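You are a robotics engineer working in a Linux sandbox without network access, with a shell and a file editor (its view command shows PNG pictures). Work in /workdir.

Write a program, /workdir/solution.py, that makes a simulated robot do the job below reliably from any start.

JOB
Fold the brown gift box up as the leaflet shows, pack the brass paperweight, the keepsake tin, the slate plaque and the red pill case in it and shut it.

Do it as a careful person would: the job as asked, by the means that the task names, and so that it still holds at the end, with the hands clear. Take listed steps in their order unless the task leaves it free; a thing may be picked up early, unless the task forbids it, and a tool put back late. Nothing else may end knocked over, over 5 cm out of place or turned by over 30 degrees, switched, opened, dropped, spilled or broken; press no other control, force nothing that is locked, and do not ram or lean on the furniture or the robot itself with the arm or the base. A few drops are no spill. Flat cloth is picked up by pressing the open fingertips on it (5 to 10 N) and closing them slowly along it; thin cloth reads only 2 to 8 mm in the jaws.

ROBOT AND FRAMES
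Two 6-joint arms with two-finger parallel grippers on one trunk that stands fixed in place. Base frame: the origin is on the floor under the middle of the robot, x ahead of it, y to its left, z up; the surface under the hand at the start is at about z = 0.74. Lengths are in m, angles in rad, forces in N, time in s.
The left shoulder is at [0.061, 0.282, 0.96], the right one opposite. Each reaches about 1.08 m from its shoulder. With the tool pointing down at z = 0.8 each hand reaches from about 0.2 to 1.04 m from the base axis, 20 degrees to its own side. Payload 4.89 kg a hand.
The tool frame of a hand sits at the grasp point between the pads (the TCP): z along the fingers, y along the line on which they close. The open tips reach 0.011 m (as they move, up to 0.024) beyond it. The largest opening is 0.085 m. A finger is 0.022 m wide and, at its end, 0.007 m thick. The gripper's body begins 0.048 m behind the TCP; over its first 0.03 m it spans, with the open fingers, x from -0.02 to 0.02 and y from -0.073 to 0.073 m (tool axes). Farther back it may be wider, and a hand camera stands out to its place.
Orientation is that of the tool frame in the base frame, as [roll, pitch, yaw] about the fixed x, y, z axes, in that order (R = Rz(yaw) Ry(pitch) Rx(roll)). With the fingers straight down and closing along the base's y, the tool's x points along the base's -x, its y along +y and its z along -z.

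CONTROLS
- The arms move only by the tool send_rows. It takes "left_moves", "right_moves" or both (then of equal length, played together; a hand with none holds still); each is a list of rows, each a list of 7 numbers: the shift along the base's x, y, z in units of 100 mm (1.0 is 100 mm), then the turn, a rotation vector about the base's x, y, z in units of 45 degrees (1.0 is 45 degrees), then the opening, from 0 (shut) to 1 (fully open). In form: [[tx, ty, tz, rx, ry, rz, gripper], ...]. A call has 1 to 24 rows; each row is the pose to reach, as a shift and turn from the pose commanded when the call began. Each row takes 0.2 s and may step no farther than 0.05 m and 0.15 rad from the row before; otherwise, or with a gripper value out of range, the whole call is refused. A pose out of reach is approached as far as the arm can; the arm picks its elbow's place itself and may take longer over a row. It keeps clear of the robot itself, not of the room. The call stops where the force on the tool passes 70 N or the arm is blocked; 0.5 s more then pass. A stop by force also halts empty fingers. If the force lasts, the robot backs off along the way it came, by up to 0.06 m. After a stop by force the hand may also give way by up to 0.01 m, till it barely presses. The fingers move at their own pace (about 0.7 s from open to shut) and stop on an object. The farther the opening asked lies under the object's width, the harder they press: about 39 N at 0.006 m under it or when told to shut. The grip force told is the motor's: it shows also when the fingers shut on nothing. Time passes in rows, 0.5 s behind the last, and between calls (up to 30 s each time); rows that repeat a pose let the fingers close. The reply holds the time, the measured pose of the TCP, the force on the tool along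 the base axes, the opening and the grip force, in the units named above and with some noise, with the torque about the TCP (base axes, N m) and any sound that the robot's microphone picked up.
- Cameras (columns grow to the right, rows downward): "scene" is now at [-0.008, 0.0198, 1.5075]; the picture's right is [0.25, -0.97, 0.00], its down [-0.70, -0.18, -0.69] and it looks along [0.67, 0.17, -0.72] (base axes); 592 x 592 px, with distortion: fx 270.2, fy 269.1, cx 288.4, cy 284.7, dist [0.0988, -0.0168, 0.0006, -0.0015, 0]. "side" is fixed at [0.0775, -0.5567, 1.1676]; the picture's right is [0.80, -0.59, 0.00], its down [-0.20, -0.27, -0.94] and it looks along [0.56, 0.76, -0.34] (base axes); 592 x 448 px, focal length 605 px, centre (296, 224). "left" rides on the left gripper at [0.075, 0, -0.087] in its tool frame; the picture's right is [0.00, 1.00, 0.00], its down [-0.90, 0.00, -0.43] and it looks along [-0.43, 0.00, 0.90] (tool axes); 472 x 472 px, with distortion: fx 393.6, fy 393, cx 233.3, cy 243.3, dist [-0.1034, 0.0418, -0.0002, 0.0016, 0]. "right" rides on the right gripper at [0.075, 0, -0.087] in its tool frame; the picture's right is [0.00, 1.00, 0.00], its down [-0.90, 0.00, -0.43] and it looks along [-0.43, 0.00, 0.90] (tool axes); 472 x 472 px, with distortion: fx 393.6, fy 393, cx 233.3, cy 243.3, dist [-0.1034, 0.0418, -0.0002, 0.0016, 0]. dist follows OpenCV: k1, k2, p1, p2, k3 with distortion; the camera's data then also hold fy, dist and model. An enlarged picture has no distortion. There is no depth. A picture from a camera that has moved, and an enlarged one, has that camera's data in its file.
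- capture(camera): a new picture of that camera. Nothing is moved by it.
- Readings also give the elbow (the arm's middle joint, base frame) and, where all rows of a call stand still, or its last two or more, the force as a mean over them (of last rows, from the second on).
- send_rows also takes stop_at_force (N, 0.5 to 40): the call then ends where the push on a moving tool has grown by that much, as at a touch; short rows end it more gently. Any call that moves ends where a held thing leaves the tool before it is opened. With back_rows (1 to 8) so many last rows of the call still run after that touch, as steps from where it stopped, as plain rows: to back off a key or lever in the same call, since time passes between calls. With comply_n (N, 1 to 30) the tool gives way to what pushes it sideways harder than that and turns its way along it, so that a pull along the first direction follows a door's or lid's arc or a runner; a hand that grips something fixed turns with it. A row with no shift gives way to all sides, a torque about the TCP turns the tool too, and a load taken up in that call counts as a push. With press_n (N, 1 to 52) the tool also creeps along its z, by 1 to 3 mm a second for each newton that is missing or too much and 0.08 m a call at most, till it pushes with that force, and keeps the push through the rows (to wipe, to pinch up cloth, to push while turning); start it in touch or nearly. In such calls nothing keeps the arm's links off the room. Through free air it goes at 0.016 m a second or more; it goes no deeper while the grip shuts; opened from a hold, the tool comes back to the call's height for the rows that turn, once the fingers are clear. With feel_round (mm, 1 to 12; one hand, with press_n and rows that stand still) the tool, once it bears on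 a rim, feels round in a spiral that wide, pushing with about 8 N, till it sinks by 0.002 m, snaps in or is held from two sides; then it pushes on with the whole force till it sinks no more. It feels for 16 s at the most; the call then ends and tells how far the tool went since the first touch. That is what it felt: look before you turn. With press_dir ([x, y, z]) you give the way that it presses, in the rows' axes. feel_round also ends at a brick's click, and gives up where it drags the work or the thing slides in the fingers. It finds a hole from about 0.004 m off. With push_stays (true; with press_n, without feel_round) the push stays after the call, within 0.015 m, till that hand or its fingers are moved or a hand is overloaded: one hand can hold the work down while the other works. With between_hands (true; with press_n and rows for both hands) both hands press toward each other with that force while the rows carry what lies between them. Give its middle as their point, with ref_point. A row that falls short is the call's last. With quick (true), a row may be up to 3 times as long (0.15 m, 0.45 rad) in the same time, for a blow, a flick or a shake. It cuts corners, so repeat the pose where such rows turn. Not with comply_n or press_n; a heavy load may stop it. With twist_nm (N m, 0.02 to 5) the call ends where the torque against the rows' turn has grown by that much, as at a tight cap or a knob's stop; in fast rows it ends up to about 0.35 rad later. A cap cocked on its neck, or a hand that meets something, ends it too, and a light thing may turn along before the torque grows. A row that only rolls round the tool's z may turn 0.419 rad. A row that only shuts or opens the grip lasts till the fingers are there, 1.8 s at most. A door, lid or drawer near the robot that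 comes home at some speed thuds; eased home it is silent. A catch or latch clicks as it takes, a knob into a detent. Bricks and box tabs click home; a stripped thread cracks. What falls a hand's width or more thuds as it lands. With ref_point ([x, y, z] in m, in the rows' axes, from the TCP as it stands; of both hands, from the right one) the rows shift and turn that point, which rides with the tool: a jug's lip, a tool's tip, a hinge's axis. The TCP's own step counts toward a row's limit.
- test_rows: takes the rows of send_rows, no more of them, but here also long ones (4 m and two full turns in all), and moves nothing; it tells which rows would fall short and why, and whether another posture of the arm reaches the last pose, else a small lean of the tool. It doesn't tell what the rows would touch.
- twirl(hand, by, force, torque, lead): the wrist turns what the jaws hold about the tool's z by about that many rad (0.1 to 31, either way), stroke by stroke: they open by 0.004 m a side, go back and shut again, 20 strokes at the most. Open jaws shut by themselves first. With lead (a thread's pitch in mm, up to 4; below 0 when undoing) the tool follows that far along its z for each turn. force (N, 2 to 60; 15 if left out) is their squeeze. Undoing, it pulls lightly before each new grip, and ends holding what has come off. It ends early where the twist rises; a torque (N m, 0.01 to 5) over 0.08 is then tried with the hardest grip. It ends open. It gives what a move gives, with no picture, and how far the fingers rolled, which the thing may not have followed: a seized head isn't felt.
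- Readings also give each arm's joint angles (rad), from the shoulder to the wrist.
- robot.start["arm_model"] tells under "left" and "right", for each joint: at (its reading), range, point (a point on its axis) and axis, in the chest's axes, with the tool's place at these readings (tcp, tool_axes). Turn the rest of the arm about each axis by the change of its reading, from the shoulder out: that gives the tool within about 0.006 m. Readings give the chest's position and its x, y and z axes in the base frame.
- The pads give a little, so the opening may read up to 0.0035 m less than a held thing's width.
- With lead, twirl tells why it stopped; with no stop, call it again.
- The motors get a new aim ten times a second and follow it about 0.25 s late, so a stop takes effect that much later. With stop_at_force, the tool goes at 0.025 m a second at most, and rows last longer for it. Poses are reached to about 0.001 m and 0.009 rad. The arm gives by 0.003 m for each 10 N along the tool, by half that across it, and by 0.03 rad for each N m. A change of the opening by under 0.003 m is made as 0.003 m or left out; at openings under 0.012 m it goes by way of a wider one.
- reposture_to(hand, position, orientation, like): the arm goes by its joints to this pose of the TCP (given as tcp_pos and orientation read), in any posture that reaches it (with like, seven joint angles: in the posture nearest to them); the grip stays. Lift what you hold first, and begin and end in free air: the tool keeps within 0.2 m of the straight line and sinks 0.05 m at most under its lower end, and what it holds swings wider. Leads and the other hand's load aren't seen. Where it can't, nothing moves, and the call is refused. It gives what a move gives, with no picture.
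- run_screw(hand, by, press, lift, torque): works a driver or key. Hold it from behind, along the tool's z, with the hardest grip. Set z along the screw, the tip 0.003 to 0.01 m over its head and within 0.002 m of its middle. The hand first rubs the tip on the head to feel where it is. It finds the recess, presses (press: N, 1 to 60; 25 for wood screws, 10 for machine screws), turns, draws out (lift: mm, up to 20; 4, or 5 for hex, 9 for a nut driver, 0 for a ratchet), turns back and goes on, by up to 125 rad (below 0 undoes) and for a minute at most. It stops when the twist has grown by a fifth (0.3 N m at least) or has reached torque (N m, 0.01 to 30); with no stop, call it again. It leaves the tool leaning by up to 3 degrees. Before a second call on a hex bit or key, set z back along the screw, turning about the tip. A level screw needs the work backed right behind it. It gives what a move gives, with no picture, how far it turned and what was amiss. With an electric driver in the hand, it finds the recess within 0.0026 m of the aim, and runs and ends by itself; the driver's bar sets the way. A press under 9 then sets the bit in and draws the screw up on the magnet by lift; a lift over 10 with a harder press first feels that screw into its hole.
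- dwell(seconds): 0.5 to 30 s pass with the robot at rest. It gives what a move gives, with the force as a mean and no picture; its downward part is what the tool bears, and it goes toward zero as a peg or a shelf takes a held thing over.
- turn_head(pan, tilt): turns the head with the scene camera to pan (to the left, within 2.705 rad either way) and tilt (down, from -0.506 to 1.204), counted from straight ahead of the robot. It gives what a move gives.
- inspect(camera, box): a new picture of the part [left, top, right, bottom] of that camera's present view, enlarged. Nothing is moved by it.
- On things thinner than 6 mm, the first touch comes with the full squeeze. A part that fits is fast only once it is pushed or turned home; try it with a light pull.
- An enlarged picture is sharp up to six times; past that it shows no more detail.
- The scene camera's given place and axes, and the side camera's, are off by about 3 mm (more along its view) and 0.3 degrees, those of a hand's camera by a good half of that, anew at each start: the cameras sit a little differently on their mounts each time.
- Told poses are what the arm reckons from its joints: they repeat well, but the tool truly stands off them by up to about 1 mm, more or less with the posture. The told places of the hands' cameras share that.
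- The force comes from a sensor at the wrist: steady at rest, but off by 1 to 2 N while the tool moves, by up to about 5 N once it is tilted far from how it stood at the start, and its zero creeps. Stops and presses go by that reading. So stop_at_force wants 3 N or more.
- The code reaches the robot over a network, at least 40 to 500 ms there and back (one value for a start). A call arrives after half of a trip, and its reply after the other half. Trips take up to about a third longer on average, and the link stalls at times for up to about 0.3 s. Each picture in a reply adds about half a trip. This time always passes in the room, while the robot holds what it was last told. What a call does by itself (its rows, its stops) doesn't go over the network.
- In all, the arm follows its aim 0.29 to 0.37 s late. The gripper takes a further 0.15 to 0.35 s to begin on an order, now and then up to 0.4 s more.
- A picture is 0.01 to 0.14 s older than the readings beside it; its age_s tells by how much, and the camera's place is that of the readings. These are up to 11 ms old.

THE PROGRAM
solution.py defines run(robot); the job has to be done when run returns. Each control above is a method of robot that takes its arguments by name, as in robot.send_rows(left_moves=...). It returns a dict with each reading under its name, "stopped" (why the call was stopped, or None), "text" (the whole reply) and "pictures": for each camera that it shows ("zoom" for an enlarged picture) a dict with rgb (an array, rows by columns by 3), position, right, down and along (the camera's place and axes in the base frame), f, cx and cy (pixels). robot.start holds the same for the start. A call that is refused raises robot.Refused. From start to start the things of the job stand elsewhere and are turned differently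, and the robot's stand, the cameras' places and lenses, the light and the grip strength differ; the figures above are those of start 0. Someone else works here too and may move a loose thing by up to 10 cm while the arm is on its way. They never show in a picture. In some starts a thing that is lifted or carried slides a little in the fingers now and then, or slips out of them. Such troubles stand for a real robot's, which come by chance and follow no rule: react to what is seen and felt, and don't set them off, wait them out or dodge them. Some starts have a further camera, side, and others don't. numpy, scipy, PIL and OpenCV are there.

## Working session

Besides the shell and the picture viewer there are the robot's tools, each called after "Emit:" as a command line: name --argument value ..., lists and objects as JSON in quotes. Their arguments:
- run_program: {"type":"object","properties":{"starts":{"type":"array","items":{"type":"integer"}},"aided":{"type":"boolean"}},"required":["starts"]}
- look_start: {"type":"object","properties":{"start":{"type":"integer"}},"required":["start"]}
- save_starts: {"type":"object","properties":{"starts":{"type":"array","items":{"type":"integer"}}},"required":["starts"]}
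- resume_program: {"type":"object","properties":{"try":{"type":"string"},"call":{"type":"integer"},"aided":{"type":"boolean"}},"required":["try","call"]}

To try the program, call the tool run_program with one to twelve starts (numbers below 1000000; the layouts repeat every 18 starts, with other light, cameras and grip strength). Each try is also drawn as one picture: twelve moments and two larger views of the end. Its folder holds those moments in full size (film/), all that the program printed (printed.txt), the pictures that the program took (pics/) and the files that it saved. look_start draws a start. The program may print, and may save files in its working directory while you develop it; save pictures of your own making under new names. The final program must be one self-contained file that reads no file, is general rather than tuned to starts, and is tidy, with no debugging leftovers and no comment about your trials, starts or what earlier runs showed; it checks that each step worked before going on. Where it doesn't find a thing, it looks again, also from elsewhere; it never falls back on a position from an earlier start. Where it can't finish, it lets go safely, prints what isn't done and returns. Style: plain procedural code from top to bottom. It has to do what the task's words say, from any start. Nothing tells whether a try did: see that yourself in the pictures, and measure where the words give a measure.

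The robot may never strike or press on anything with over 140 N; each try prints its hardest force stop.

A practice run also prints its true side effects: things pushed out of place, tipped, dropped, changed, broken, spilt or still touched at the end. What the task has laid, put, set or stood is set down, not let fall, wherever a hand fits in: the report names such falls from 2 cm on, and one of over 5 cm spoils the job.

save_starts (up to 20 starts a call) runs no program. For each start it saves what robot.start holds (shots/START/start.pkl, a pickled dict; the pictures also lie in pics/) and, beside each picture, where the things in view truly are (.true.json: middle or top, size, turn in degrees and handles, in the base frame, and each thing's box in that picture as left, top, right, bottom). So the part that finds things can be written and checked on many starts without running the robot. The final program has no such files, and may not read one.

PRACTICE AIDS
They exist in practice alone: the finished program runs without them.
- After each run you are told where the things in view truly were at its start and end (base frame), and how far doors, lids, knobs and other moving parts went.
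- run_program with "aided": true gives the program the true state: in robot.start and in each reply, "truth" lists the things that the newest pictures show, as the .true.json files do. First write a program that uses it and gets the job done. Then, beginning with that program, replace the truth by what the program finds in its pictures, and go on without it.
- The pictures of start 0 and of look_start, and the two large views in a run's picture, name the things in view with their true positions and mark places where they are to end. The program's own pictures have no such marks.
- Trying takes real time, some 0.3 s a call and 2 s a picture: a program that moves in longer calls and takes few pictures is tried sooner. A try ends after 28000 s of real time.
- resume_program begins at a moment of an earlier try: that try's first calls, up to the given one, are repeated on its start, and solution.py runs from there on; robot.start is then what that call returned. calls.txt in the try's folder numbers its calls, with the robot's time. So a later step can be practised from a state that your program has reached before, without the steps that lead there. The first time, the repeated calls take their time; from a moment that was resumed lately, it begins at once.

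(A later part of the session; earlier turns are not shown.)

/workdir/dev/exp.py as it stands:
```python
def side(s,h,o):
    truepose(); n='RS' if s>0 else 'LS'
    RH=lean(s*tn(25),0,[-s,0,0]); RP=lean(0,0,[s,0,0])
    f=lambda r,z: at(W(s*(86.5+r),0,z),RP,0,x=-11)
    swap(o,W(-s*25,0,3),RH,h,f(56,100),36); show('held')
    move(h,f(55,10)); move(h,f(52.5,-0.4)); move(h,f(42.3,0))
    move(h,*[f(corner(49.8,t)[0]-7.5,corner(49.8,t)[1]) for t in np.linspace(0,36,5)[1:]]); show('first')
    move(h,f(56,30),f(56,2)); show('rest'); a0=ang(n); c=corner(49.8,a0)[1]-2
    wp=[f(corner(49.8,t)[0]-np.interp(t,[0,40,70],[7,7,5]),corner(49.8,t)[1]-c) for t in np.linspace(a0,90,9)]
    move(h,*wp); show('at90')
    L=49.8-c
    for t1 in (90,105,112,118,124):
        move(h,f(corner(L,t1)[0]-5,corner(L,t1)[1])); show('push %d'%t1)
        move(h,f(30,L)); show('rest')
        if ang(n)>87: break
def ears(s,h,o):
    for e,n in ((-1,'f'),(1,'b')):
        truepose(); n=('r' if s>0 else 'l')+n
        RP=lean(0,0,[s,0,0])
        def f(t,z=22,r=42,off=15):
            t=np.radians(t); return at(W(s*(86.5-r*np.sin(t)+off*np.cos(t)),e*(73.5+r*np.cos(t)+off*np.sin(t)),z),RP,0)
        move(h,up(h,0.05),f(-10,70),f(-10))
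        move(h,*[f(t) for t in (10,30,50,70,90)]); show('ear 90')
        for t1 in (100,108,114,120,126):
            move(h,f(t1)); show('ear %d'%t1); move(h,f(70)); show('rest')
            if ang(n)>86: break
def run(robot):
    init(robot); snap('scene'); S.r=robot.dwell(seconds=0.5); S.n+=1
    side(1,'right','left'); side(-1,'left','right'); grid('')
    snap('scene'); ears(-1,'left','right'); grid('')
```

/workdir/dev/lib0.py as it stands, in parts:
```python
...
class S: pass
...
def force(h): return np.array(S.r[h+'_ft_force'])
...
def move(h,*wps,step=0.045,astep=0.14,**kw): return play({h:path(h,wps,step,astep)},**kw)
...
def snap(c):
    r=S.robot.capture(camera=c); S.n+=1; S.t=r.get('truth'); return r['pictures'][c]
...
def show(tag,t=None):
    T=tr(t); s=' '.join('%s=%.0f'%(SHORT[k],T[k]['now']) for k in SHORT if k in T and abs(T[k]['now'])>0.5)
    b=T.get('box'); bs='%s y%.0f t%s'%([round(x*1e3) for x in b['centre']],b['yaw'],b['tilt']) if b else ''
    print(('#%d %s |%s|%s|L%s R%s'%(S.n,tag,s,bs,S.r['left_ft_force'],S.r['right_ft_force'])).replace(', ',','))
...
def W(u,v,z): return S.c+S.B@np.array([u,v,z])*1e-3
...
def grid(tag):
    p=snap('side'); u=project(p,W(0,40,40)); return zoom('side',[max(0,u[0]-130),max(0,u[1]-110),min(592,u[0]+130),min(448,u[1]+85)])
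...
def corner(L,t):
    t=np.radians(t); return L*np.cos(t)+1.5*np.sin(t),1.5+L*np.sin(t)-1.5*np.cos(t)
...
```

```bash
cd /workdir
python3 - <<'EOF'
s=open('dev/exp.py').read()
a=s.index("    L=49.8-c"); b=s.index("def ears")
s=s[:a]+'''    L=41
    def g(t): return f(corner(L,t)[0]-4*np.sin(np.radians(t)),corner(L,t)[1]+1.2*np.cos(np.radians(t)))
    cur=90
    for t1,wait in ((115,0),(115,10),(135,0),(150,0),(165,0),(175,0)):
        move(h,*[g(t) for t in np.linspace(cur,t1,int((t1-cur)/12)+2)]); show('push %d'%t1)
        if wait: S.r=S.robot.dwell(seconds=wait); S.n+=1; show('waited')
        if np.linalg.norm(force(h))>25: break
        move(h,*[g(t) for t in np.linspace(t1,90,int((t1-90)/12)+2)],f(30,L-6)); show('rest')
    S.r=S.robot.dwell(seconds=20); S.n+=1; show('later')
'''+s[b:]
s=s.replace("W(-s*25,0,3)","W(-s*45,0,3)")
s=s.replace("""side(-1,'left','right'); grid('')
    snap('scene'); ears(-1,'left','right'); grid('')""","grid('')")
open('dev/exp.py','w').write(s)
EOF
cat dev/lib0.py dev/exp.py > solution.py
```

```text
(no output)
```

Emit:
run_program --starts '[2]' --aided true

```text
start 2: the program ran to its end; ended at 69 s after 25 calls; force stops 0; side effects: gift box is still touched; gift box right side is still touched; picture: runs/016_start2/film.png
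truly, at the start (base frame, m): brown gift box middle [0.534, 0.083, 0.741], turned -95.0 degrees; brass paperweight middle [0.603, -0.203, 0.748], turned 76.0 degrees; brown gift box inside top [0.536, 0.082, 0.743], turned -95.0 degrees; keepsake tin middle [0.497, -0.188, 0.749], turned -98.0 degrees; slate plaque middle [0.695, -0.197, 0.748], turned -159.0 degrees; red pill case middle [0.77, -0.308, 0.748], turned -66.0 degrees; brown gift box left back ear middle [0.644, 0.186, 0.741], turned to 0.0 degrees (shut 90.0, open 0.0); brown gift box left lid wing middle [0.744, 0.167, 0.741], turned to 0.0 degrees (shut 90.0, open 0.0); brown gift box back wall middle [0.636, 0.074, 0.741], turned to -0.0 degrees (shut 90.0, open 0.0); brown gift box lid middle [0.732, 0.066, 0.741], turned to 0.0 degrees (shut 90.0, open 0.0); blue column middle [0.598, -0.51, 0.767], turned -90.0 degrees; brown gift box left side middle [0.543, 0.194, 0.741], turned to -0.0 degrees (shut 90.0, open 0.0); brown gift box lid flap middle [0.825, 0.059, 0.741], turned to 0.0 degrees (shut 90.0, open 0.0); gold star middle [0.488, -0.53, 0.77], turned -90.0 degrees; brown gift box right lid wing middle [0.727, -0.035, 0.741], turned to 0.0 degrees (shut 90.0, open 0.0); brown gift box right back ear middle [0.626, -0.037, 0.741], turned to 0.0 degrees (shut 90.0, open 0.0)
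truly, at the end (base frame, m): brown gift box middle [0.535, 0.085, 0.741], turned -95.0 degrees; brass paperweight middle [0.603, -0.203, 0.748], turned 76.0 degrees; brown gift box inside top [0.536, 0.084, 0.743], turned -95.0 degrees; keepsake tin middle [0.497, -0.188, 0.749], turned -98.0 degrees; slate plaque middle [0.695, -0.197, 0.748], turned -159.0 degrees; red pill case middle [0.77, -0.308, 0.748], turned -66.0 degrees; brown gift box right side middle [0.53, 0.022, 0.751], turned to 159.0 degrees (shut 90.0, open 0.0); brown gift box left side middle [0.544, 0.196, 0.742], turned to 0.0 degrees (shut 90.0, open 0.0); brown gift box right front ear middle [0.447, 0.019, 0.777], turned to -72.8 degrees (shut 90.0, open 0.0); brown gift box right back ear middle [0.61, 0.006, 0.776], turned to -72.7 degrees (shut 90.0, open 0.0); brown gift box front wall middle [0.433, 0.093, 0.742], turned to 0.0 degrees (shut 90.0, open 0.0); brown gift box back wall middle [0.637, 0.076, 0.741], turned to 0.0 degrees (shut 90.0, open 0.0); brown gift box left front ear middle [0.442, 0.205, 0.742], turned to 0.0 degrees (shut 90.0, open 0.0); brown gift box left back ear middle [0.645, 0.188, 0.742], turned to 0.0 degrees (shut 90.0, open 0.0); brown gift box wall top middle [0.404, 0.095, 0.742], turned to -0.0 degrees (shut 90.0, open 0.0); brown gift box inner wall middle [0.376, 0.098, 0.742], turned to -0.0 degrees (shut 90.0, open 0.0)
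truly, parts that move: brown gift box left back ear turns from 90 (shut) to 0 (open) degrees: 0 at the start, 0 to 0 on the way, 0 at the end; brown gift box left lid wing turns from 90 (shut) to 0 (open) degrees: 0 at the start, 0 to 0 on the way, 0 at the end; brown gift box back wall turns from 90 (shut) to 0 (open) degrees: -0 at the start, -0 to -0 on the way, 0 at the end; brown gift box lid turns from 90 (shut) to 0 (open) degrees: 0 at the start, 0 to 0 on the way, 0 at the end; brown gift box left side turns from 90 (shut) to 0 (open) degrees: -0 at the start, -0 to -0 on the way, 0 at the end; brown gift box lid flap turns from 90 (shut) to 0 (open) degrees: 0 at the start, 0 to 0 on the way, 0 at the end; brown gift box right lid wing turns from 90 (shut) to 0 (open) degrees: 0 at the start, 0 to 0 on the way, 0 at the end; brown gift box right back ear turns from 90 (shut) to 0 (open) degrees: 0 at the start, -72.7 to 0 on the way, -72.7 at the end
#6 held ||[534,82,741] y-95 t0|L[-4.3,0.9,28.8] R[0.2,-0.4,0.0]
#10 first |RS=38|[534,85,741] y-95 t0|L[-3.8,6.9,29.4] R[0.3,-13.7,4.6]
#11 rest |RS=14|[534,85,741] y-95 t0|L[-3.5,6.8,28.6] R[0.0,-0.3,0.1]
#12 at90 |RS=92|[535,85,741] y-95 t0|L[-3.7,6.1,28.8] R[1.2,-4.0,-1.3]
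#13 push 115 |RS=114|[535,85,741] y-95 t0|L[-3.7,5.9,29.1] R[-0.8,-4.0,-0.1]
#14 rest |RS=58|[535,85,741] y-95 t0|L[-3.3,5.1,28.4] R[0.1,0.4,0.1]
#15 push 115 |RS=115|[535,85,741] y-95 t0|L[-3.7,5.9,28.8] R[0.4,-3.7,-0.1]
#16 waited |RS=116|[535,85,741] y-95 t0|L[-3.5,5.2,28.8] R[0.3,-3.5,-0.3]
#17 rest |RS=68|[535,85,741] y-95 t0|L[-2.8,5.0,28.2] R[0.3,-0.1,-0.2]
#18 push 135 |RS=134|[535,85,741] y-95 t0|L[-3.2,4.9,28.8] R[-1.0,-4.6,1.7]
#19 rest |RS=73 rf=-1 rb=-1|[535,85,741] y-95 t0|L[-3.2,4.7,28.8] R[0.4,-0.2,-0.1]
#20 push 150 |RS=143 rf=-16 rb=-16|[535,85,741] y-95 t0|L[-2.5,5.2,27.9] R[-2.6,-10.6,11.6]
#21 rest |RS=78 rf=-7 rb=-7|[535,85,741] y-95 t0|L[-3.4,5.3,28.9] R[-0.1,0.1,0.1]
#22 push 165 |RS=150 rf=-38 rb=-38|[535,85,741] y-95 t0|L[-2.3,4.7,28.1] R[-5.1,-12.2,23.1]
#23 later |RS=159 rf=-73 rb=-73|[535,85,741] y-95 t0|L[-2.3,4.7,28.4] R[-0.9,-3.3,9.7]
```

```bash
cd /workdir; ls; cat dev/lib0.py; cat dev/exp.py
```

```text
dev
pics
runs
shots
solution.py
start0
import numpy as np, json, time
from scipy.spatial.transform import Rotation as Rot

def rpy(o): return Rot.from_euler('xyz', o).as_matrix()
def unit(v):
    v=np.asarray(v,float); return v/np.linalg.norm(v)
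def frame(z,y):
    z=unit(z); y=np.asarray(y,float); y=unit(y-z*(y@z)); return np.column_stack([np.cross(y,z),y,z])
def rotv(v): return Rot.from_rotvec(v).as_matrix()
def logr(R): return Rot.from_matrix(R).as_rotvec()
class S: pass
np.set_printoptions(suppress=True,precision=3)
def init(robot):
    S.robot=robot; S.r=robot.start; S.cmd={}; S.grip={}; S.n=0
    for h in ('left','right'):
        sync(h); S.grip[h]=min(1,S.r[h+'_opening']/0.085)
def meas(h): return np.array(S.r[h+'_tcp_pos']), rpy(S.r[h+'_orientation'])
def sync(h): S.cmd[h]=meas(h)
def force(h): return np.array(S.r[h+'_ft_force'])
def path(h,wps,step=0.045,astep=0.14):
    p,R=S.cmd[h]; g=S.grip[h]; out=[]
    for w in wps:
        p1=np.asarray(w[0],float); R1=R if len(w)<2 or w[1] is None else w[1]; g1=g if len(w)<3 or w[2] is None else w[2]
        rv=logr(R1@R.T); n=max(1,int(np.ceil(max(np.linalg.norm(p1-p)/step,np.linalg.norm(rv)/astep))))
        for i in range(1,n+1): out.append((p+(p1-p)*i/n, rotv(rv*i/n)@R, g1))
        p,R,g=p1,R1,g1
    return out
def play(rows,**kw):
    n=max(len(v) for v in rows.values())
    rows={h:v+[v[-1]]*(n-len(v)) for h,v in rows.items()}
    for i in range(0,n,24):
        a={}
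        for h,v in rows.items():
            p0,R0=S.cmd[h]
            a[h+'_moves']=[[*map(float,(p-p0)*10),*map(float,logr(R@R0.T)/(np.pi/4)),float(g)] for p,R,g in v[i:i+24]]
        S.r=S.robot.send_rows(**a,**kw); S.n+=1
        for h,v in rows.items():
            p,R,g=v[i:i+24][-1]; S.cmd[h]=(p,R); S.grip[h]=g
            if S.r['stopped'] or 'press_n' in kw or 'comply_n' in kw: sync(h)
        extra=[l for l in S.r['text'].split('\n') if not l.startswith(('clock','left_','right_','chest','head','left joints','right joints','stopped'))]
        if extra: print('  note:',' / '.join(extra)[:300])
        for h in rows:
            e=np.linalg.norm(meas(h)[0]-S.cmd[h][0])
            if h+' hand out of reach' in S.r['text'] or e>0.003+0.0007*np.linalg.norm(force(h)): print('  off',h,round(e*1e3,1)); sync(h)
        if S.r['stopped']:
            
            if 'as much as was asked' not in S.r['stopped']: print("  stop:",S.r["stopped"][:90])
            break
    return S.r
def move(h,*wps,step=0.045,astep=0.14,**kw): return play({h:path(h,wps,step,astep)},**kw)
def move2(l,r,step=0.045,astep=0.14,**kw): return play({'left':path('left',l,step,astep),'right':path('right',r,step,astep)},**kw)
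def snap(c):
    r=S.robot.capture(camera=c); S.n+=1; S.t=r.get('truth'); return r['pictures'][c]
def zoom(c,box):
    r=S.robot.inspect(camera=c,box=[int(x) for x in box]); S.n+=1; S.t=r.get('truth'); return r['pictures']['zoom']
def project(pic,P):
    P=np.asarray(P,float); d=P-np.asarray(pic['position'])
    z=d@np.asarray(pic['along']); x=d@np.asarray(pic['right'])/z; y=d@np.asarray(pic['down'])/z
    if 'dist' in pic:
        k1,k2,p1,p2,k3=pic['dist']; r2=x*x+y*y; g=1+k1*r2+k2*r2*r2+k3*r2**3
        x,y=x*g+2*p1*x*y+p2*(r2+2*x*x), y*g+p1*(r2+2*y*y)+2*p2*x*y
    return np.stack([pic['f']*x+pic['cx'],pic.get('fy',pic['f'])*y+pic['cy']],-1)
DOWN=frame([0,0,-1],[0,1,0])
SHORT={'front wall':'F','back wall':'B','right side':'RS','left side':'LS','wall top':'T','inner wall':'I','right front ear':'rf','left front ear':'lf','right back ear':'rb','left back ear':'lb','lid':'L','lid flap':'FL','right lid wing':'rw','left lid wing':'lw'}
def tr(t=None):
    t=t if t is not None else S.r.get('truth')
    return {x['name'].replace('brown gift box ','').replace('brown gift box','box'):x for x in (t or [])}
def show(tag,t=None):
    T=tr(t); s=' '.join('%s=%.0f'%(SHORT[k],T[k]['now']) for k in SHORT if k in T and abs(T[k]['now'])>0.5)
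    b=T.get('box'); bs='%s y%.0f t%s'%([round(x*1e3) for x in b['centre']],b['yaw'],b['tilt']) if b else ''
    print(('#%d %s |%s|%s|L%s R%s'%(S.n,tag,s,bs,S.r['left_ft_force'],S.r['right_ft_force'])).replace(', ',','))
def setbox(c,yaw):
    S.c=np.array([c[0],c[1],0.74]); S.B=rotv([0,0,yaw])
def W(u,v,z): return S.c+S.B@np.array([u,v,z])*1e-3
def D(u,v,z): return S.B@unit([u,v,z])
def tipoff(g):
    return 0.0112+np.sqrt(0.0575**2-(0.037-0.0427*(1-g))**2)-0.044
def at(p,R,g=0,x=0,y=0):
    return (np.asarray(p)-R@np.array([x*1e-3,y*1e-3,tipoff(g)]),R,g)
def loc(p): return np.round(S.B.T@(np.asarray(p)-S.c)*1e3,1)
def tip(h,x=0,y=0):
    p,R=meas(h); g=min(1,S.r[h+'_opening']/0.085); return loc(p+R@np.array([x*1e-3,y*1e-3,tipoff(g)]))
def still(h,n=3): return play({h:[(*S.cmd[h],S.grip[h])]*n})
def press(h,p,R,g,F,**k):
    move(h,at(p+[0,0,0.008],R,g,**k))
    move(h,at(p-[0,0,0.005],R,g,**k),stop_at_force=4)
    q,_=S.cmd[h]; move(h,(q-[0,0,F*0.00036],))
def ang(n): 
    T=tr(); 
    for k,v in SHORT.items():
        if v==n and k in T: return T[k]['now']
def lean(du,dv,xdir):
    z=D(du,dv,-1); x=S.B@np.asarray(xdir,float); x=unit(x-z*(x@z)); return np.column_stack([x,np.cross(z,x),z])
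def tn(a): return np.tan(np.radians(a))
def rebox():
    b=tr().get('box')
    if b: setbox(b['centre'],np.radians(b['yaw']))
def grid(tag):
    p=snap('side'); u=project(p,W(0,40,40)); return zoom('side',[max(0,u[0]-130),max(0,u[1]-110),min(592,u[0]+130),min(448,u[1]+85)])
# hinge tree in the flat blank, mm: parent, point on the crease, outward direction
HINGE={'RS':(None,(86.5,0),(1,0)),'LS':(None,(-86.5,0),(-1,0)),'F':(None,(0,-76.5),(0,-1)),'B':(None,(0,76.5),(0,1)),
 'rf':('RS',(112,-73.5),(0,-1)),'rb':('RS',(112,73.5),(0,1)),'lf':('LS',(-112,-73.5),(0,-1)),'lb':('LS',(-112,73.5),(0,1)),
 'T':('F',(0,-128),(0,-1)),'I':('T',(0,-135),(0,-1)),'L':('B',(0,128),(0,1)),'FL':('L',(0,270.3),(0,1)),'rw':('L',(82,201),(1,0)),'lw':('L',(-82,201),(-1,0))}
def panel(n,A):
    if n is None: return np.eye(3),np.zeros(3)
    par,p,e=HINGE[n]; R,t=panel(par,A); p=np.array([*p,1.5])
    Q=rotv(np.array([e[1],-e[0],0])*np.radians(A.get(n,0)))
    return R@Q, R@(p-Q@p)+t
def truepose():
    T=tr(); A=S.A=getattr(S,'A',{}); a=[]; b=[]
    for k,n in SHORT.items():
        if k in T: A[n]=T[k]['now']
    seen={SHORT[k] for k in T if k in SHORT}
    for k,n in SHORT.items():
        if k in T and (HINGE[n][0] is None or (HINGE[n][0] in seen and HINGE[HINGE[n][0]][0] is None)):
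            R,t=panel(HINGE[n][0],A); a.append((R@np.array([*HINGE[n][1],1.5])+t)[:2]*1e-3); b.append(T[k]['pivot'][:2])
    a.append([0,0]); b.append(T['box']['centre'][:2])
    a=np.array(a); b=np.array(b); am=a.mean(0); bm=b.mean(0); H=(a-am).T@(b-bm)
    yaw=np.arctan2(H[0,1]-H[1,0],H[0,0]+H[1,1]) if len(a)>3 else np.radians(T['box']['yaw'])
    setbox(bm-rotv([0,0,yaw])[:2,:2]@am,yaw); return np.round(S.c[:2],4),round(np.degrees(yaw),2)
def hold(h,p,R,F,**k):
    move(h,at(p+[0,0,0.04],R,0,**k),at(p+[0,0,0.006],R,0,**k))
    move(h,at(p+np.array([-0.09,0,-0.36])*F*1e-3-[0,0,0.001],R,0,**k),step=0.005)

def P2(h0,e,r,z,w=0):
    return W(h0[0]+e[0]*r-e[1]*w,h0[1]+e[1]*r+e[0]*w,z)
def corner(L,t):
    t=np.radians(t); return L*np.cos(t)+1.5*np.sin(t),1.5+L*np.sin(t)-1.5*np.cos(t)
def up(h,dz=0.1):
    q,_=S.cmd[h]; return (q+[0,0,dz],)
def swap(o,p,RH,h,wp,F=35):
    play({k:path(k,[(np.array([*S.cmd[k][0][:2],max(S.cmd[k][0][2],0.86)]),)]) for k in (o,h)})
    play({o:path(o,[at(p+[0,0,0.1],RH,0,x=11)]),h:path(h,[wp])})
    hold(o,p,RH,F,x=11)
def side(s,h,o):
    truepose(); n='RS' if s>0 else 'LS'
    RH=lean(s*tn(25),0,[-s,0,0]); RP=lean(0,0,[s,0,0])
    f=lambda r,z: at(W(s*(86.5+r),0,z),RP,0,x=-11)
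    swap(o,W(-s*45,0,3),RH,h,f(56,100),36); show('held')
    move(h,f(55,10)); move(h,f(52.5,-0.4)); move(h,f(42.3,0))
    move(h,*[f(corner(49.8,t)[0]-7.5,corner(49.8,t)[1]) for t in np.linspace(0,36,5)[1:]]); show('first')
    move(h,f(56,30),f(56,2)); show('rest'); a0=ang(n); c=corner(49.8,a0)[1]-2
    wp=[f(corner(49.8,t)[0]-np.interp(t,[0,40,70],[7,7,5]),corner(49.8,t)[1]-c) for t in np.linspace(a0,90,9)]
    move(h,*wp); show('at90')
    L=41
    def g(t): return f(corner(L,t)[0]-4*np.sin(np.radians(t)),corner(L,t)[1]+1.2*np.cos(np.radians(t)))
    cur=90
    for t1,wait in ((115,0),(115,10),(135,0),(150,0),(165,0),(175,0)):
        move(h,*[g(t) for t in np.linspace(cur,t1,int((t1-cur)/12)+2)]); show('push %d'%t1)
        if wait: S.r=S.robot.dwell(seconds=wait); S.n+=1; show('waited')
        if np.linalg.norm(force(h))>25: break
        move(h,*[g(t) for t in np.linspace(t1,90,int((t1-90)/12)+2)],f(30,L-6)); show('rest')
    S.r=S.robot.dwell(seconds=20); S.n+=1; show('later')
def ears(s,h,o):
    for e,n in ((-1,'f'),(1,'b')):
        truepose(); n=('r' if s>0 else 'l')+n
        RP=lean(0,0,[s,0,0])
        def f(t,z=22,r=42,off=15):
            t=np.radians(t); return at(W(s*(86.5-r*np.sin(t)+off*np.cos(t)),e*(73.5+r*np.cos(t)+off*np.sin(t)),z),RP,0)
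        move(h,up(h,0.05),f(-10,70),f(-10))
        move(h,*[f(t) for t in (10,30,50,70,90)]); show('ear 90')
        for t1 in (100,108,114,120,126):
            move(h,f(t1)); show('ear %d'%t1); move(h,f(70)); show('rest')
            if ang(n)>86: break
def run(robot):
    init(robot); snap('scene'); S.r=robot.dwell(seconds=0.5); S.n+=1
    side(1,'right','left'); grid('')
```

```bash
cd /workdir; cat dev/util.py; ls shots/2 shots/2/pics runs; cat shots/2/pics/*scene.true.json | head -c 7000
```

```text
import numpy as np, cv2, json, pickle, glob
from PIL import Image
def project(pic,P):
    P=np.asarray(P,float); d=P-np.asarray(pic['position'])
    z=d@np.asarray(pic['along']); x=d@np.asarray(pic['right'])/z; y=d@np.asarray(pic['down'])/z
    if 'dist' in pic and pic['dist'] is not None:
        k1,k2,p1,p2,k3=pic['dist']; r2=x*x+y*y; g=1+k1*r2+k2*r2*r2+k3*r2**3
        x,y=x*g+2*p1*x*y+p2*(r2+2*x*x), y*g+p1*(r2+2*y*y)+2*p2*x*y
        bad=r2>2.6
        x=np.where(bad,1e3,x)
    u=pic['f']*x+pic['cx']; v=pic.get('fy',pic['f'])*y+pic['cy']
    u=np.where(z>0.01,u,-1e4)
    return np.stack([u,v],-1)
def load(path):
    p=json.load(open(path[:-4]+'.json')); p['rgb']=np.array(Image.open(path).convert('RGB')); return p
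def ortho(pic,o,eu,ev,nu,nv,res):
    a,b=np.meshgrid(np.arange(nu)*res,np.arange(nv)*res)
    P=np.asarray(o)+a[...,None]*np.asarray(eu)+b[...,None]*np.asarray(ev)
    uv=project(pic,P).astype(np.float32)
    return cv2.remap(pic['rgb'],uv[...,0],uv[...,1],cv2.INTER_LINEAR)
def truth(s):
    T={}
    for f in glob.glob(f'/workdir/shots/{s}/pics/*.true.json'):
        for t in json.load(open(f))['things']: T[t['name']]=t
    return T
def start(s): return pickle.load(open(f'/workdir/shots/{s}/start.pkl','rb'))
runs:
002_start0
003_start0
004_start0
005_start0
006_start0
007_start0
008_start0
009_start0
010_start0
011_start0
012_start2
013_start2
014_start2
014_start7
015_start2
016_start2

shots/2:
pics
start.pkl

shots/2/pics:
000_left.json
000_left.png
000_left.true.json
000_right.json
000_right.png
000_right.true.json
000_scene.json
000_scene.png
000_scene.true.json
000_side.json
000_side.png
000_side.true.json
{"time_s": 0.0, "things": [{"name": "brown gift box", "centre": [0.534, 0.083, 0.741], "size": [0.173, 0.153, 0.003], "yaw": -95.0, "tilt": 0, "foot_top_z": [0.74, 0.743], "box": [224, 314, 281, 353]}, {"name": "brass paperweight", "centre": [0.603, -0.203, 0.748], "size": [0.042, 0.042, 0.017], "yaw": 76.0, "tilt": 0, "foot_top_z": [0.74, 0.757], "box": [327, 306, 340, 318]}, {"name": "brown gift box inside", "top": [0.536, 0.082, 0.743], "size": [0.146, 0.116], "yaw": -95.0}, {"name": "keepsake tin", "centre": [0.497, -0.188, 0.749], "size": [0.05, 0.05, 0.018], "yaw": -98.0, "tilt": 0, "foot_top_z": [0.74, 0.758], "box": [327, 330, 342, 345]}, {"name": "slate plaque", "centre": [0.695, -0.197, 0.748], "size": [0.05, 0.04, 0.017], "yaw": -159.0, "tilt": 0, "foot_top_z": [0.74, 0.757], "box": [320, 287, 336, 301]}, {"name": "red pill case", "centre": [0.77, -0.308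, 0.748], "size": [0.066, 0.04, 0.017], "yaw": -66.0, "tilt": 0, "foot_top_z": [0.74, 0.757], "box": [343, 273, 362, 285]}, {"name": "brown gift box left back ear", "centre": [0.644, 0.186, 0.741], "handles": [[0.665, 0.174, 0.741]], "moves": "turns", "axis": [-0.08, -1.0, 0.0], "pivot": [0.616, 0.189, 0.741], "now": 0.0, "shut_open": [90.0, 0.0], "box": [219, 303, 235, 315]}, {"name": "brown gift box left lid wing", "centre": [0.744, 0.167, 0.741], "handles": [[0.757, 0.182, 0.741]], "moves": "turns", "axis": [1.0, -0.08, 0.0], "pivot": [0.739, 0.148, 0.741], "now": 0.0, "shut_open": [90.0, 0.0], "box": [228, 279, 242, 303]}, {"name": "brown gift box back wall", "centre": [0.636, 0.074, 0.741], "moves": "turns", "axis": [-0.08, -1.0, 0.0], "pivot": [0.61, 0.076, 0.741], "now": -0.0, "shut_open": [90.0, 0.0], "box": [233, 303, 281, 316]}, {"name": "brown gift box lid", "centre": [0.732, 0.066, 0.741], "moves": "turns", "axis": [-0.08, -1.0, 0.0], "pivot": [0.661, 0.072, 0.741], "now": 0.0, "shut_open": [90.0, 0.0], "box": [236, 278, 282, 305]}, {"name": "blue column", "centre": [0.598, -0.51, 0.767], "size": [0.027, 0.027, 0.055], "yaw": -90.0, "tilt": 0, "foot_top_z": [0.74, 0.795], "box": [414, 299, 428, 315]}, {"name": "brown gift box left side", "centre": [0.543, 0.194, 0.741], "moves": "turns", "axis": [1.0, -0.08, 0.0], "pivot": [0.541, 0.169, 0.741], "now": -0.0, "shut_open": [90.0, 0.0], "box": [209, 315, 233, 351]}, {"name": "brown gift box lid flap", "centre": [0.825, 0.059, 0.741], "handles": [[0.838, 0.058, 0.741]], "moves": "turns", "axis": [-0.08, -1.0, 0.0], "pivot": [0.804, 0.061, 0.741], "now": 0.0, "shut_open": [90.0, 0.0], "box": [243, 271, 281, 279]}, {"name": "gold star", "centre": [0.488, -0.53, 0.77], "size": [0.046, 0.028, 0.061], "yaw": -90.0, "tilt":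 0, "foot_top_z": [0.74, 0.801], "box": [433, 326, 451, 341]}, {"name": "brown gift box right lid wing", "centre": [0.727, -0.035, 0.741], "handles": [[0.738, -0.051, 0.741]], "moves": "turns", "axis": [-1.0, 0.08, 0.0], "pivot": [0.726, -0.015, 0.741], "now": 0.0, "shut_open": [90.0, 0.0], "box": [280, 279, 292, 303]}, {"name": "brown gift box right back ear", "centre": [0.626, -0.037, 0.741], "handles": [[0.648, -0.035, 0.741]], "moves": "turns", "axis": [-0.08, -1.0, 0.0], "pivot": [0.598, -0.036, 0.741], "now": 0.0, "shut_open": [90.0, 0.0], "box": [281, 304, 294, 316]}]}
```

View /workdir/shots/2/pics/000_side.png

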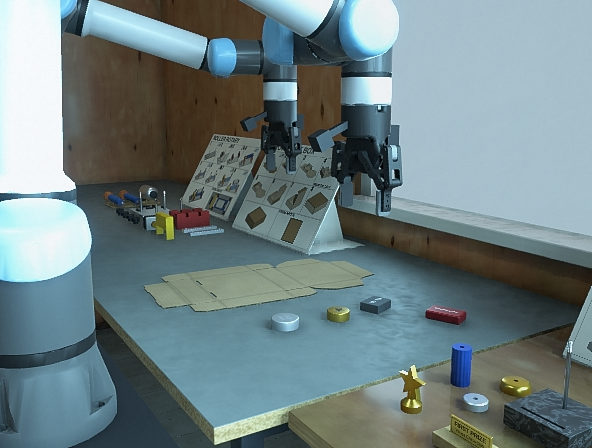

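```bash
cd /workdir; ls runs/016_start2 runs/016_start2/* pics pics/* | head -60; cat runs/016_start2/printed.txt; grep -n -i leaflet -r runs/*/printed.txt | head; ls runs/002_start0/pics
```

```text
runs/016_start2/calls.txt
runs/016_start2/film.png
runs/016_start2/printed.txt
runs/016_start2/solution.py

pics:

runs/016_start2:
calls.txt
film
film.png
pics
printed.txt
solution.py

runs/016_start2/film:
00_0s.png
01_0s.png
02_6s.png
03_12s.png
04_19s.png
05_24s.png
06_24s.png
07_35s.png
08_40s.png
09_48s.png
10_68s.png
11_69s.png

runs/016_start2/pics:
000_left.json
000_left.png
000_right.json
000_right.png
000_scene.json
000_scene.png
000_side.json
000_side.png
001_scene.json
001_scene.png
032_side.json
032_side.png
033_zoom.json
033_zoom.png
#6 held ||[534,82,741] y-95 t0|L[-4.3,0.9,28.8] R[0.2,-0.4,0.0]
#10 first |RS=38|[534,85,741] y-95 t0|L[-3.8,6.9,29.4] R[0.3,-13.7,4.6]
#11 rest |RS=14|[534,85,741] y-95 t0|L[-3.5,6.8,28.6] R[0.0,-0.3,0.1]
#12 at90 |RS=92|[535,85,741] y-95 t0|L[-3.7,6.1,28.8] R[1.2,-4.0,-1.3]
#13 push 115 |RS=114|[535,85,741] y-95 t0|L[-3.7,5.9,29.1] R[-0.8,-4.0,-0.1]
#14 rest |RS=58|[535,85,741] y-95 t0|L[-3.3,5.1,28.4] R[0.1,0.4,0.1]
#15 push 115 |RS=115|[535,85,741] y-95 t0|L[-3.7,5.9,28.8] R[0.4,-3.7,-0.1]
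#16 waited |RS=116|[535,85,741] y-95 t0|L[-3.5,5.2,28.8] R[0.3,-3.5,-0.3]
#17 rest |RS=68|[535,85,741] y-95 t0|L[-2.8,5.0,28.2] R[0.3,-0.1,-0.2]
#18 push 135 |RS=134|[535,85,741] y-95 t0|L[-3.2,4.9,28.8] R[-1.0,-4.6,1.7]
#19 rest |RS=73 rf=-1 rb=-1|[535,85,741] y-95 t0|L[-3.2,4.7,28.8] R[0.4,-0.2,-0.1]
#20 push 150 |RS=143 rf=-16 rb=-16|[535,85,741] y-95 t0|L[-2.5,5.2,27.9] R[-2.6,-10.6,11.6]
#21 rest |RS=78 rf=-7 rb=-7|[535,85,741] y-95 t0|L[-3.4,5.3,28.9] R[-0.1,0.1,0.1]
#22 push 165 |RS=150 rf=-38 rb=-38|[535,85,741] y-95 t0|L[-2.3,4.7,28.1] R[-5.1,-12.2,23.1]
#23 later |RS=159 rf=-73 rb=-73|[535,85,741] y-95 t0|L[-2.3,4.7,28.4] R[-0.9,-3.3,9.7]
000_left.json
000_left.png
000_right.json
000_right.png
000_scene.json
000_scene.png
000_side.json
000_side.png
001_zoom.json
001_zoom.png
002_zoom.json
002_zoom.png
003_zoom.json
003_zoom.png
004_zoom.json
004_zoom.png
005_zoom.json
005_zoom.png
007_left.json
007_left.pngls: cannot access 'pics/*': No such file or directory
```

```bash
cd /workdir; ls runs/002_start0/pics runs/003_start0/pics; cat runs/002_start0/solution.py | tail -30; ls /tmp/*.png 2>/dev/null | head -50
```

```text
runs/002_start0/pics:
000_left.json
000_left.png
000_right.json
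000_right.png
000_scene.json
000_scene.png
000_side.json
000_side.png
001_zoom.json
001_zoom.png
002_zoom.json
002_zoom.png
003_zoom.json
003_zoom.png
004_zoom.json
004_zoom.png
005_zoom.json
005_zoom.png
007_left.json
007_left.png

runs/003_start0/pics:
000_left.json
000_left.png
000_right.json
000_right.png
000_scene.json
000_scene.png
000_side.json
000_side.png
003_left.json
003_left.png
004_zoom.json
004_zoom.png
005_zoom.json
005_zoom.png
006_zoom.json
006_zoom.png
007_zoom.json
007_zoom.png
010_left.json
010_left.png
011_zoom.json
011_zoom.png
012_zoom.json
012_zoom.png
013_zoom.json
013_zoom.png
014_zoom.json
014_zoom.png
016_left.json
016_left.png
017_zoom.json
017_zoom.png
018_zoom.json
018_zoom.png
019_zoom.json
019_zoom.png
020_zoom.json
020_zoom.png
023_scene.json
023_scene.png
024_zoom.json
024_zoom.png
026_side.json
026_side.png
027_zoom.json
027_zoom.png
028_right.json
028_right.png
031_zoom.json
031_zoom.png
import numpy as np, json
from PIL import Image
def run(robot):
    print(json.dumps(robot.start.get('truth')))
    r=robot.inspect(camera='side',box=[220,60,400,210])
    print(r['text']); print({k:(v if k!='rgb' else v.shape) for k,v in r['pictures']['zoom'].items()})
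    for b in ([245,80,335,160],[310,85,400,165],[225,120,315,200]):
        robot.inspect(camera='side',box=b)
    robot.inspect(camera='side',box=[100,200,350,330])
    r=robot.send_rows(left_moves=[[0,0,0.4*i,0,0,0,1] for i in range(1,5)])
    print(r['text'], list(r['pictures']))
    r=robot.capture(camera='left')
    print(r['text'])
    print([m for m in dir(robot) if not m.startswith('_')])
/tmp/a.png
/tmp/b.png
/tmp/g0.png
/tmp/g1.png
```

```bash
cd /workdir; python3 -c "
from PIL import Image
ims=[Image.open(f'runs/003_start0/pics/{n}.png').convert('RGB') for n in ['003_left','004_zoom','005_zoom','006_zoom']]
W=Image.new('RGB',(944,944))
for i,m in enumerate(ims): W.paste(m.resize((472,472)),((i%2)*472,(i//2)*472))
W.save('/tmp/a.png')
"
```

```text
(no output)
```

View /tmp/a.png

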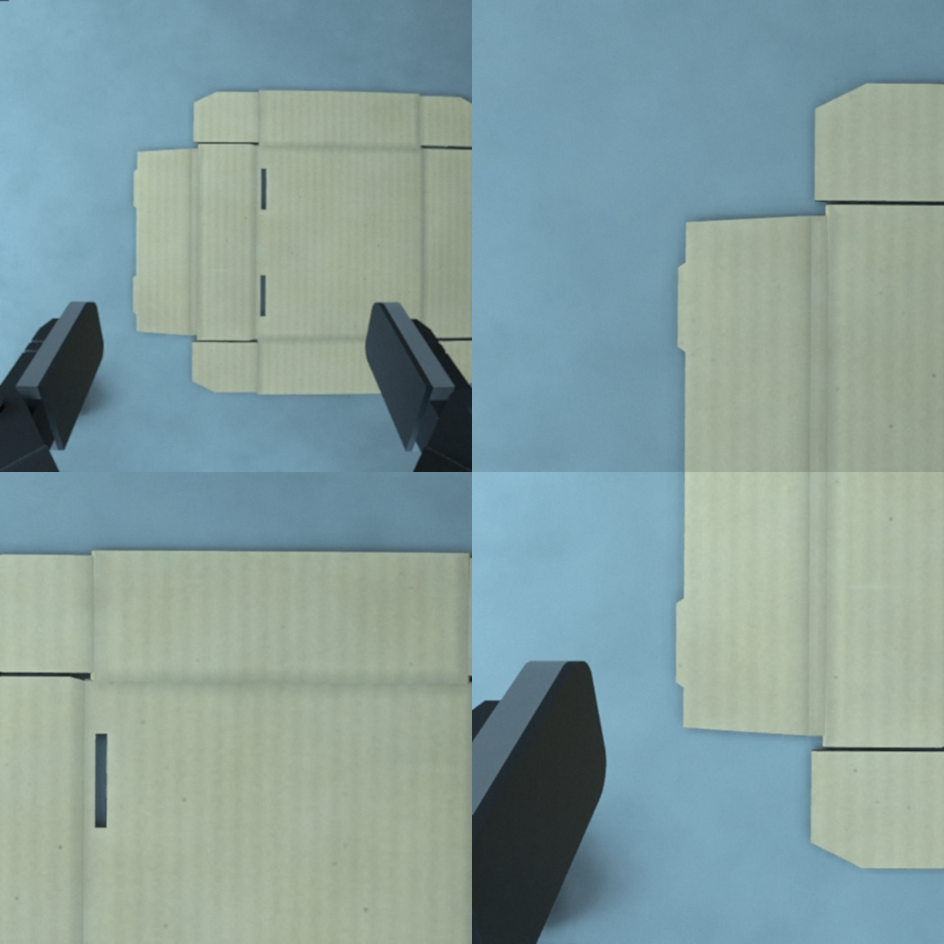

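```bash
cd /workdir; python3 -c "
from PIL import Image
ims=[Image.open(f).convert('RGB') for f in ['runs/003_start0/pics/024_zoom.png','runs/003_start0/pics/031_zoom.png','runs/002_start0/pics/001_zoom.png','runs/002_start0/pics/002_zoom.png']]
W=Image.new('RGB',(1184,1040))
W.paste(ims[0],(0,0));W.paste(ims[1],(592,0));W.paste(ims[2],(0,592));W.paste(ims[3],(592,592))
W.save('/tmp/a.png')
"
```

```text
(no output)
```

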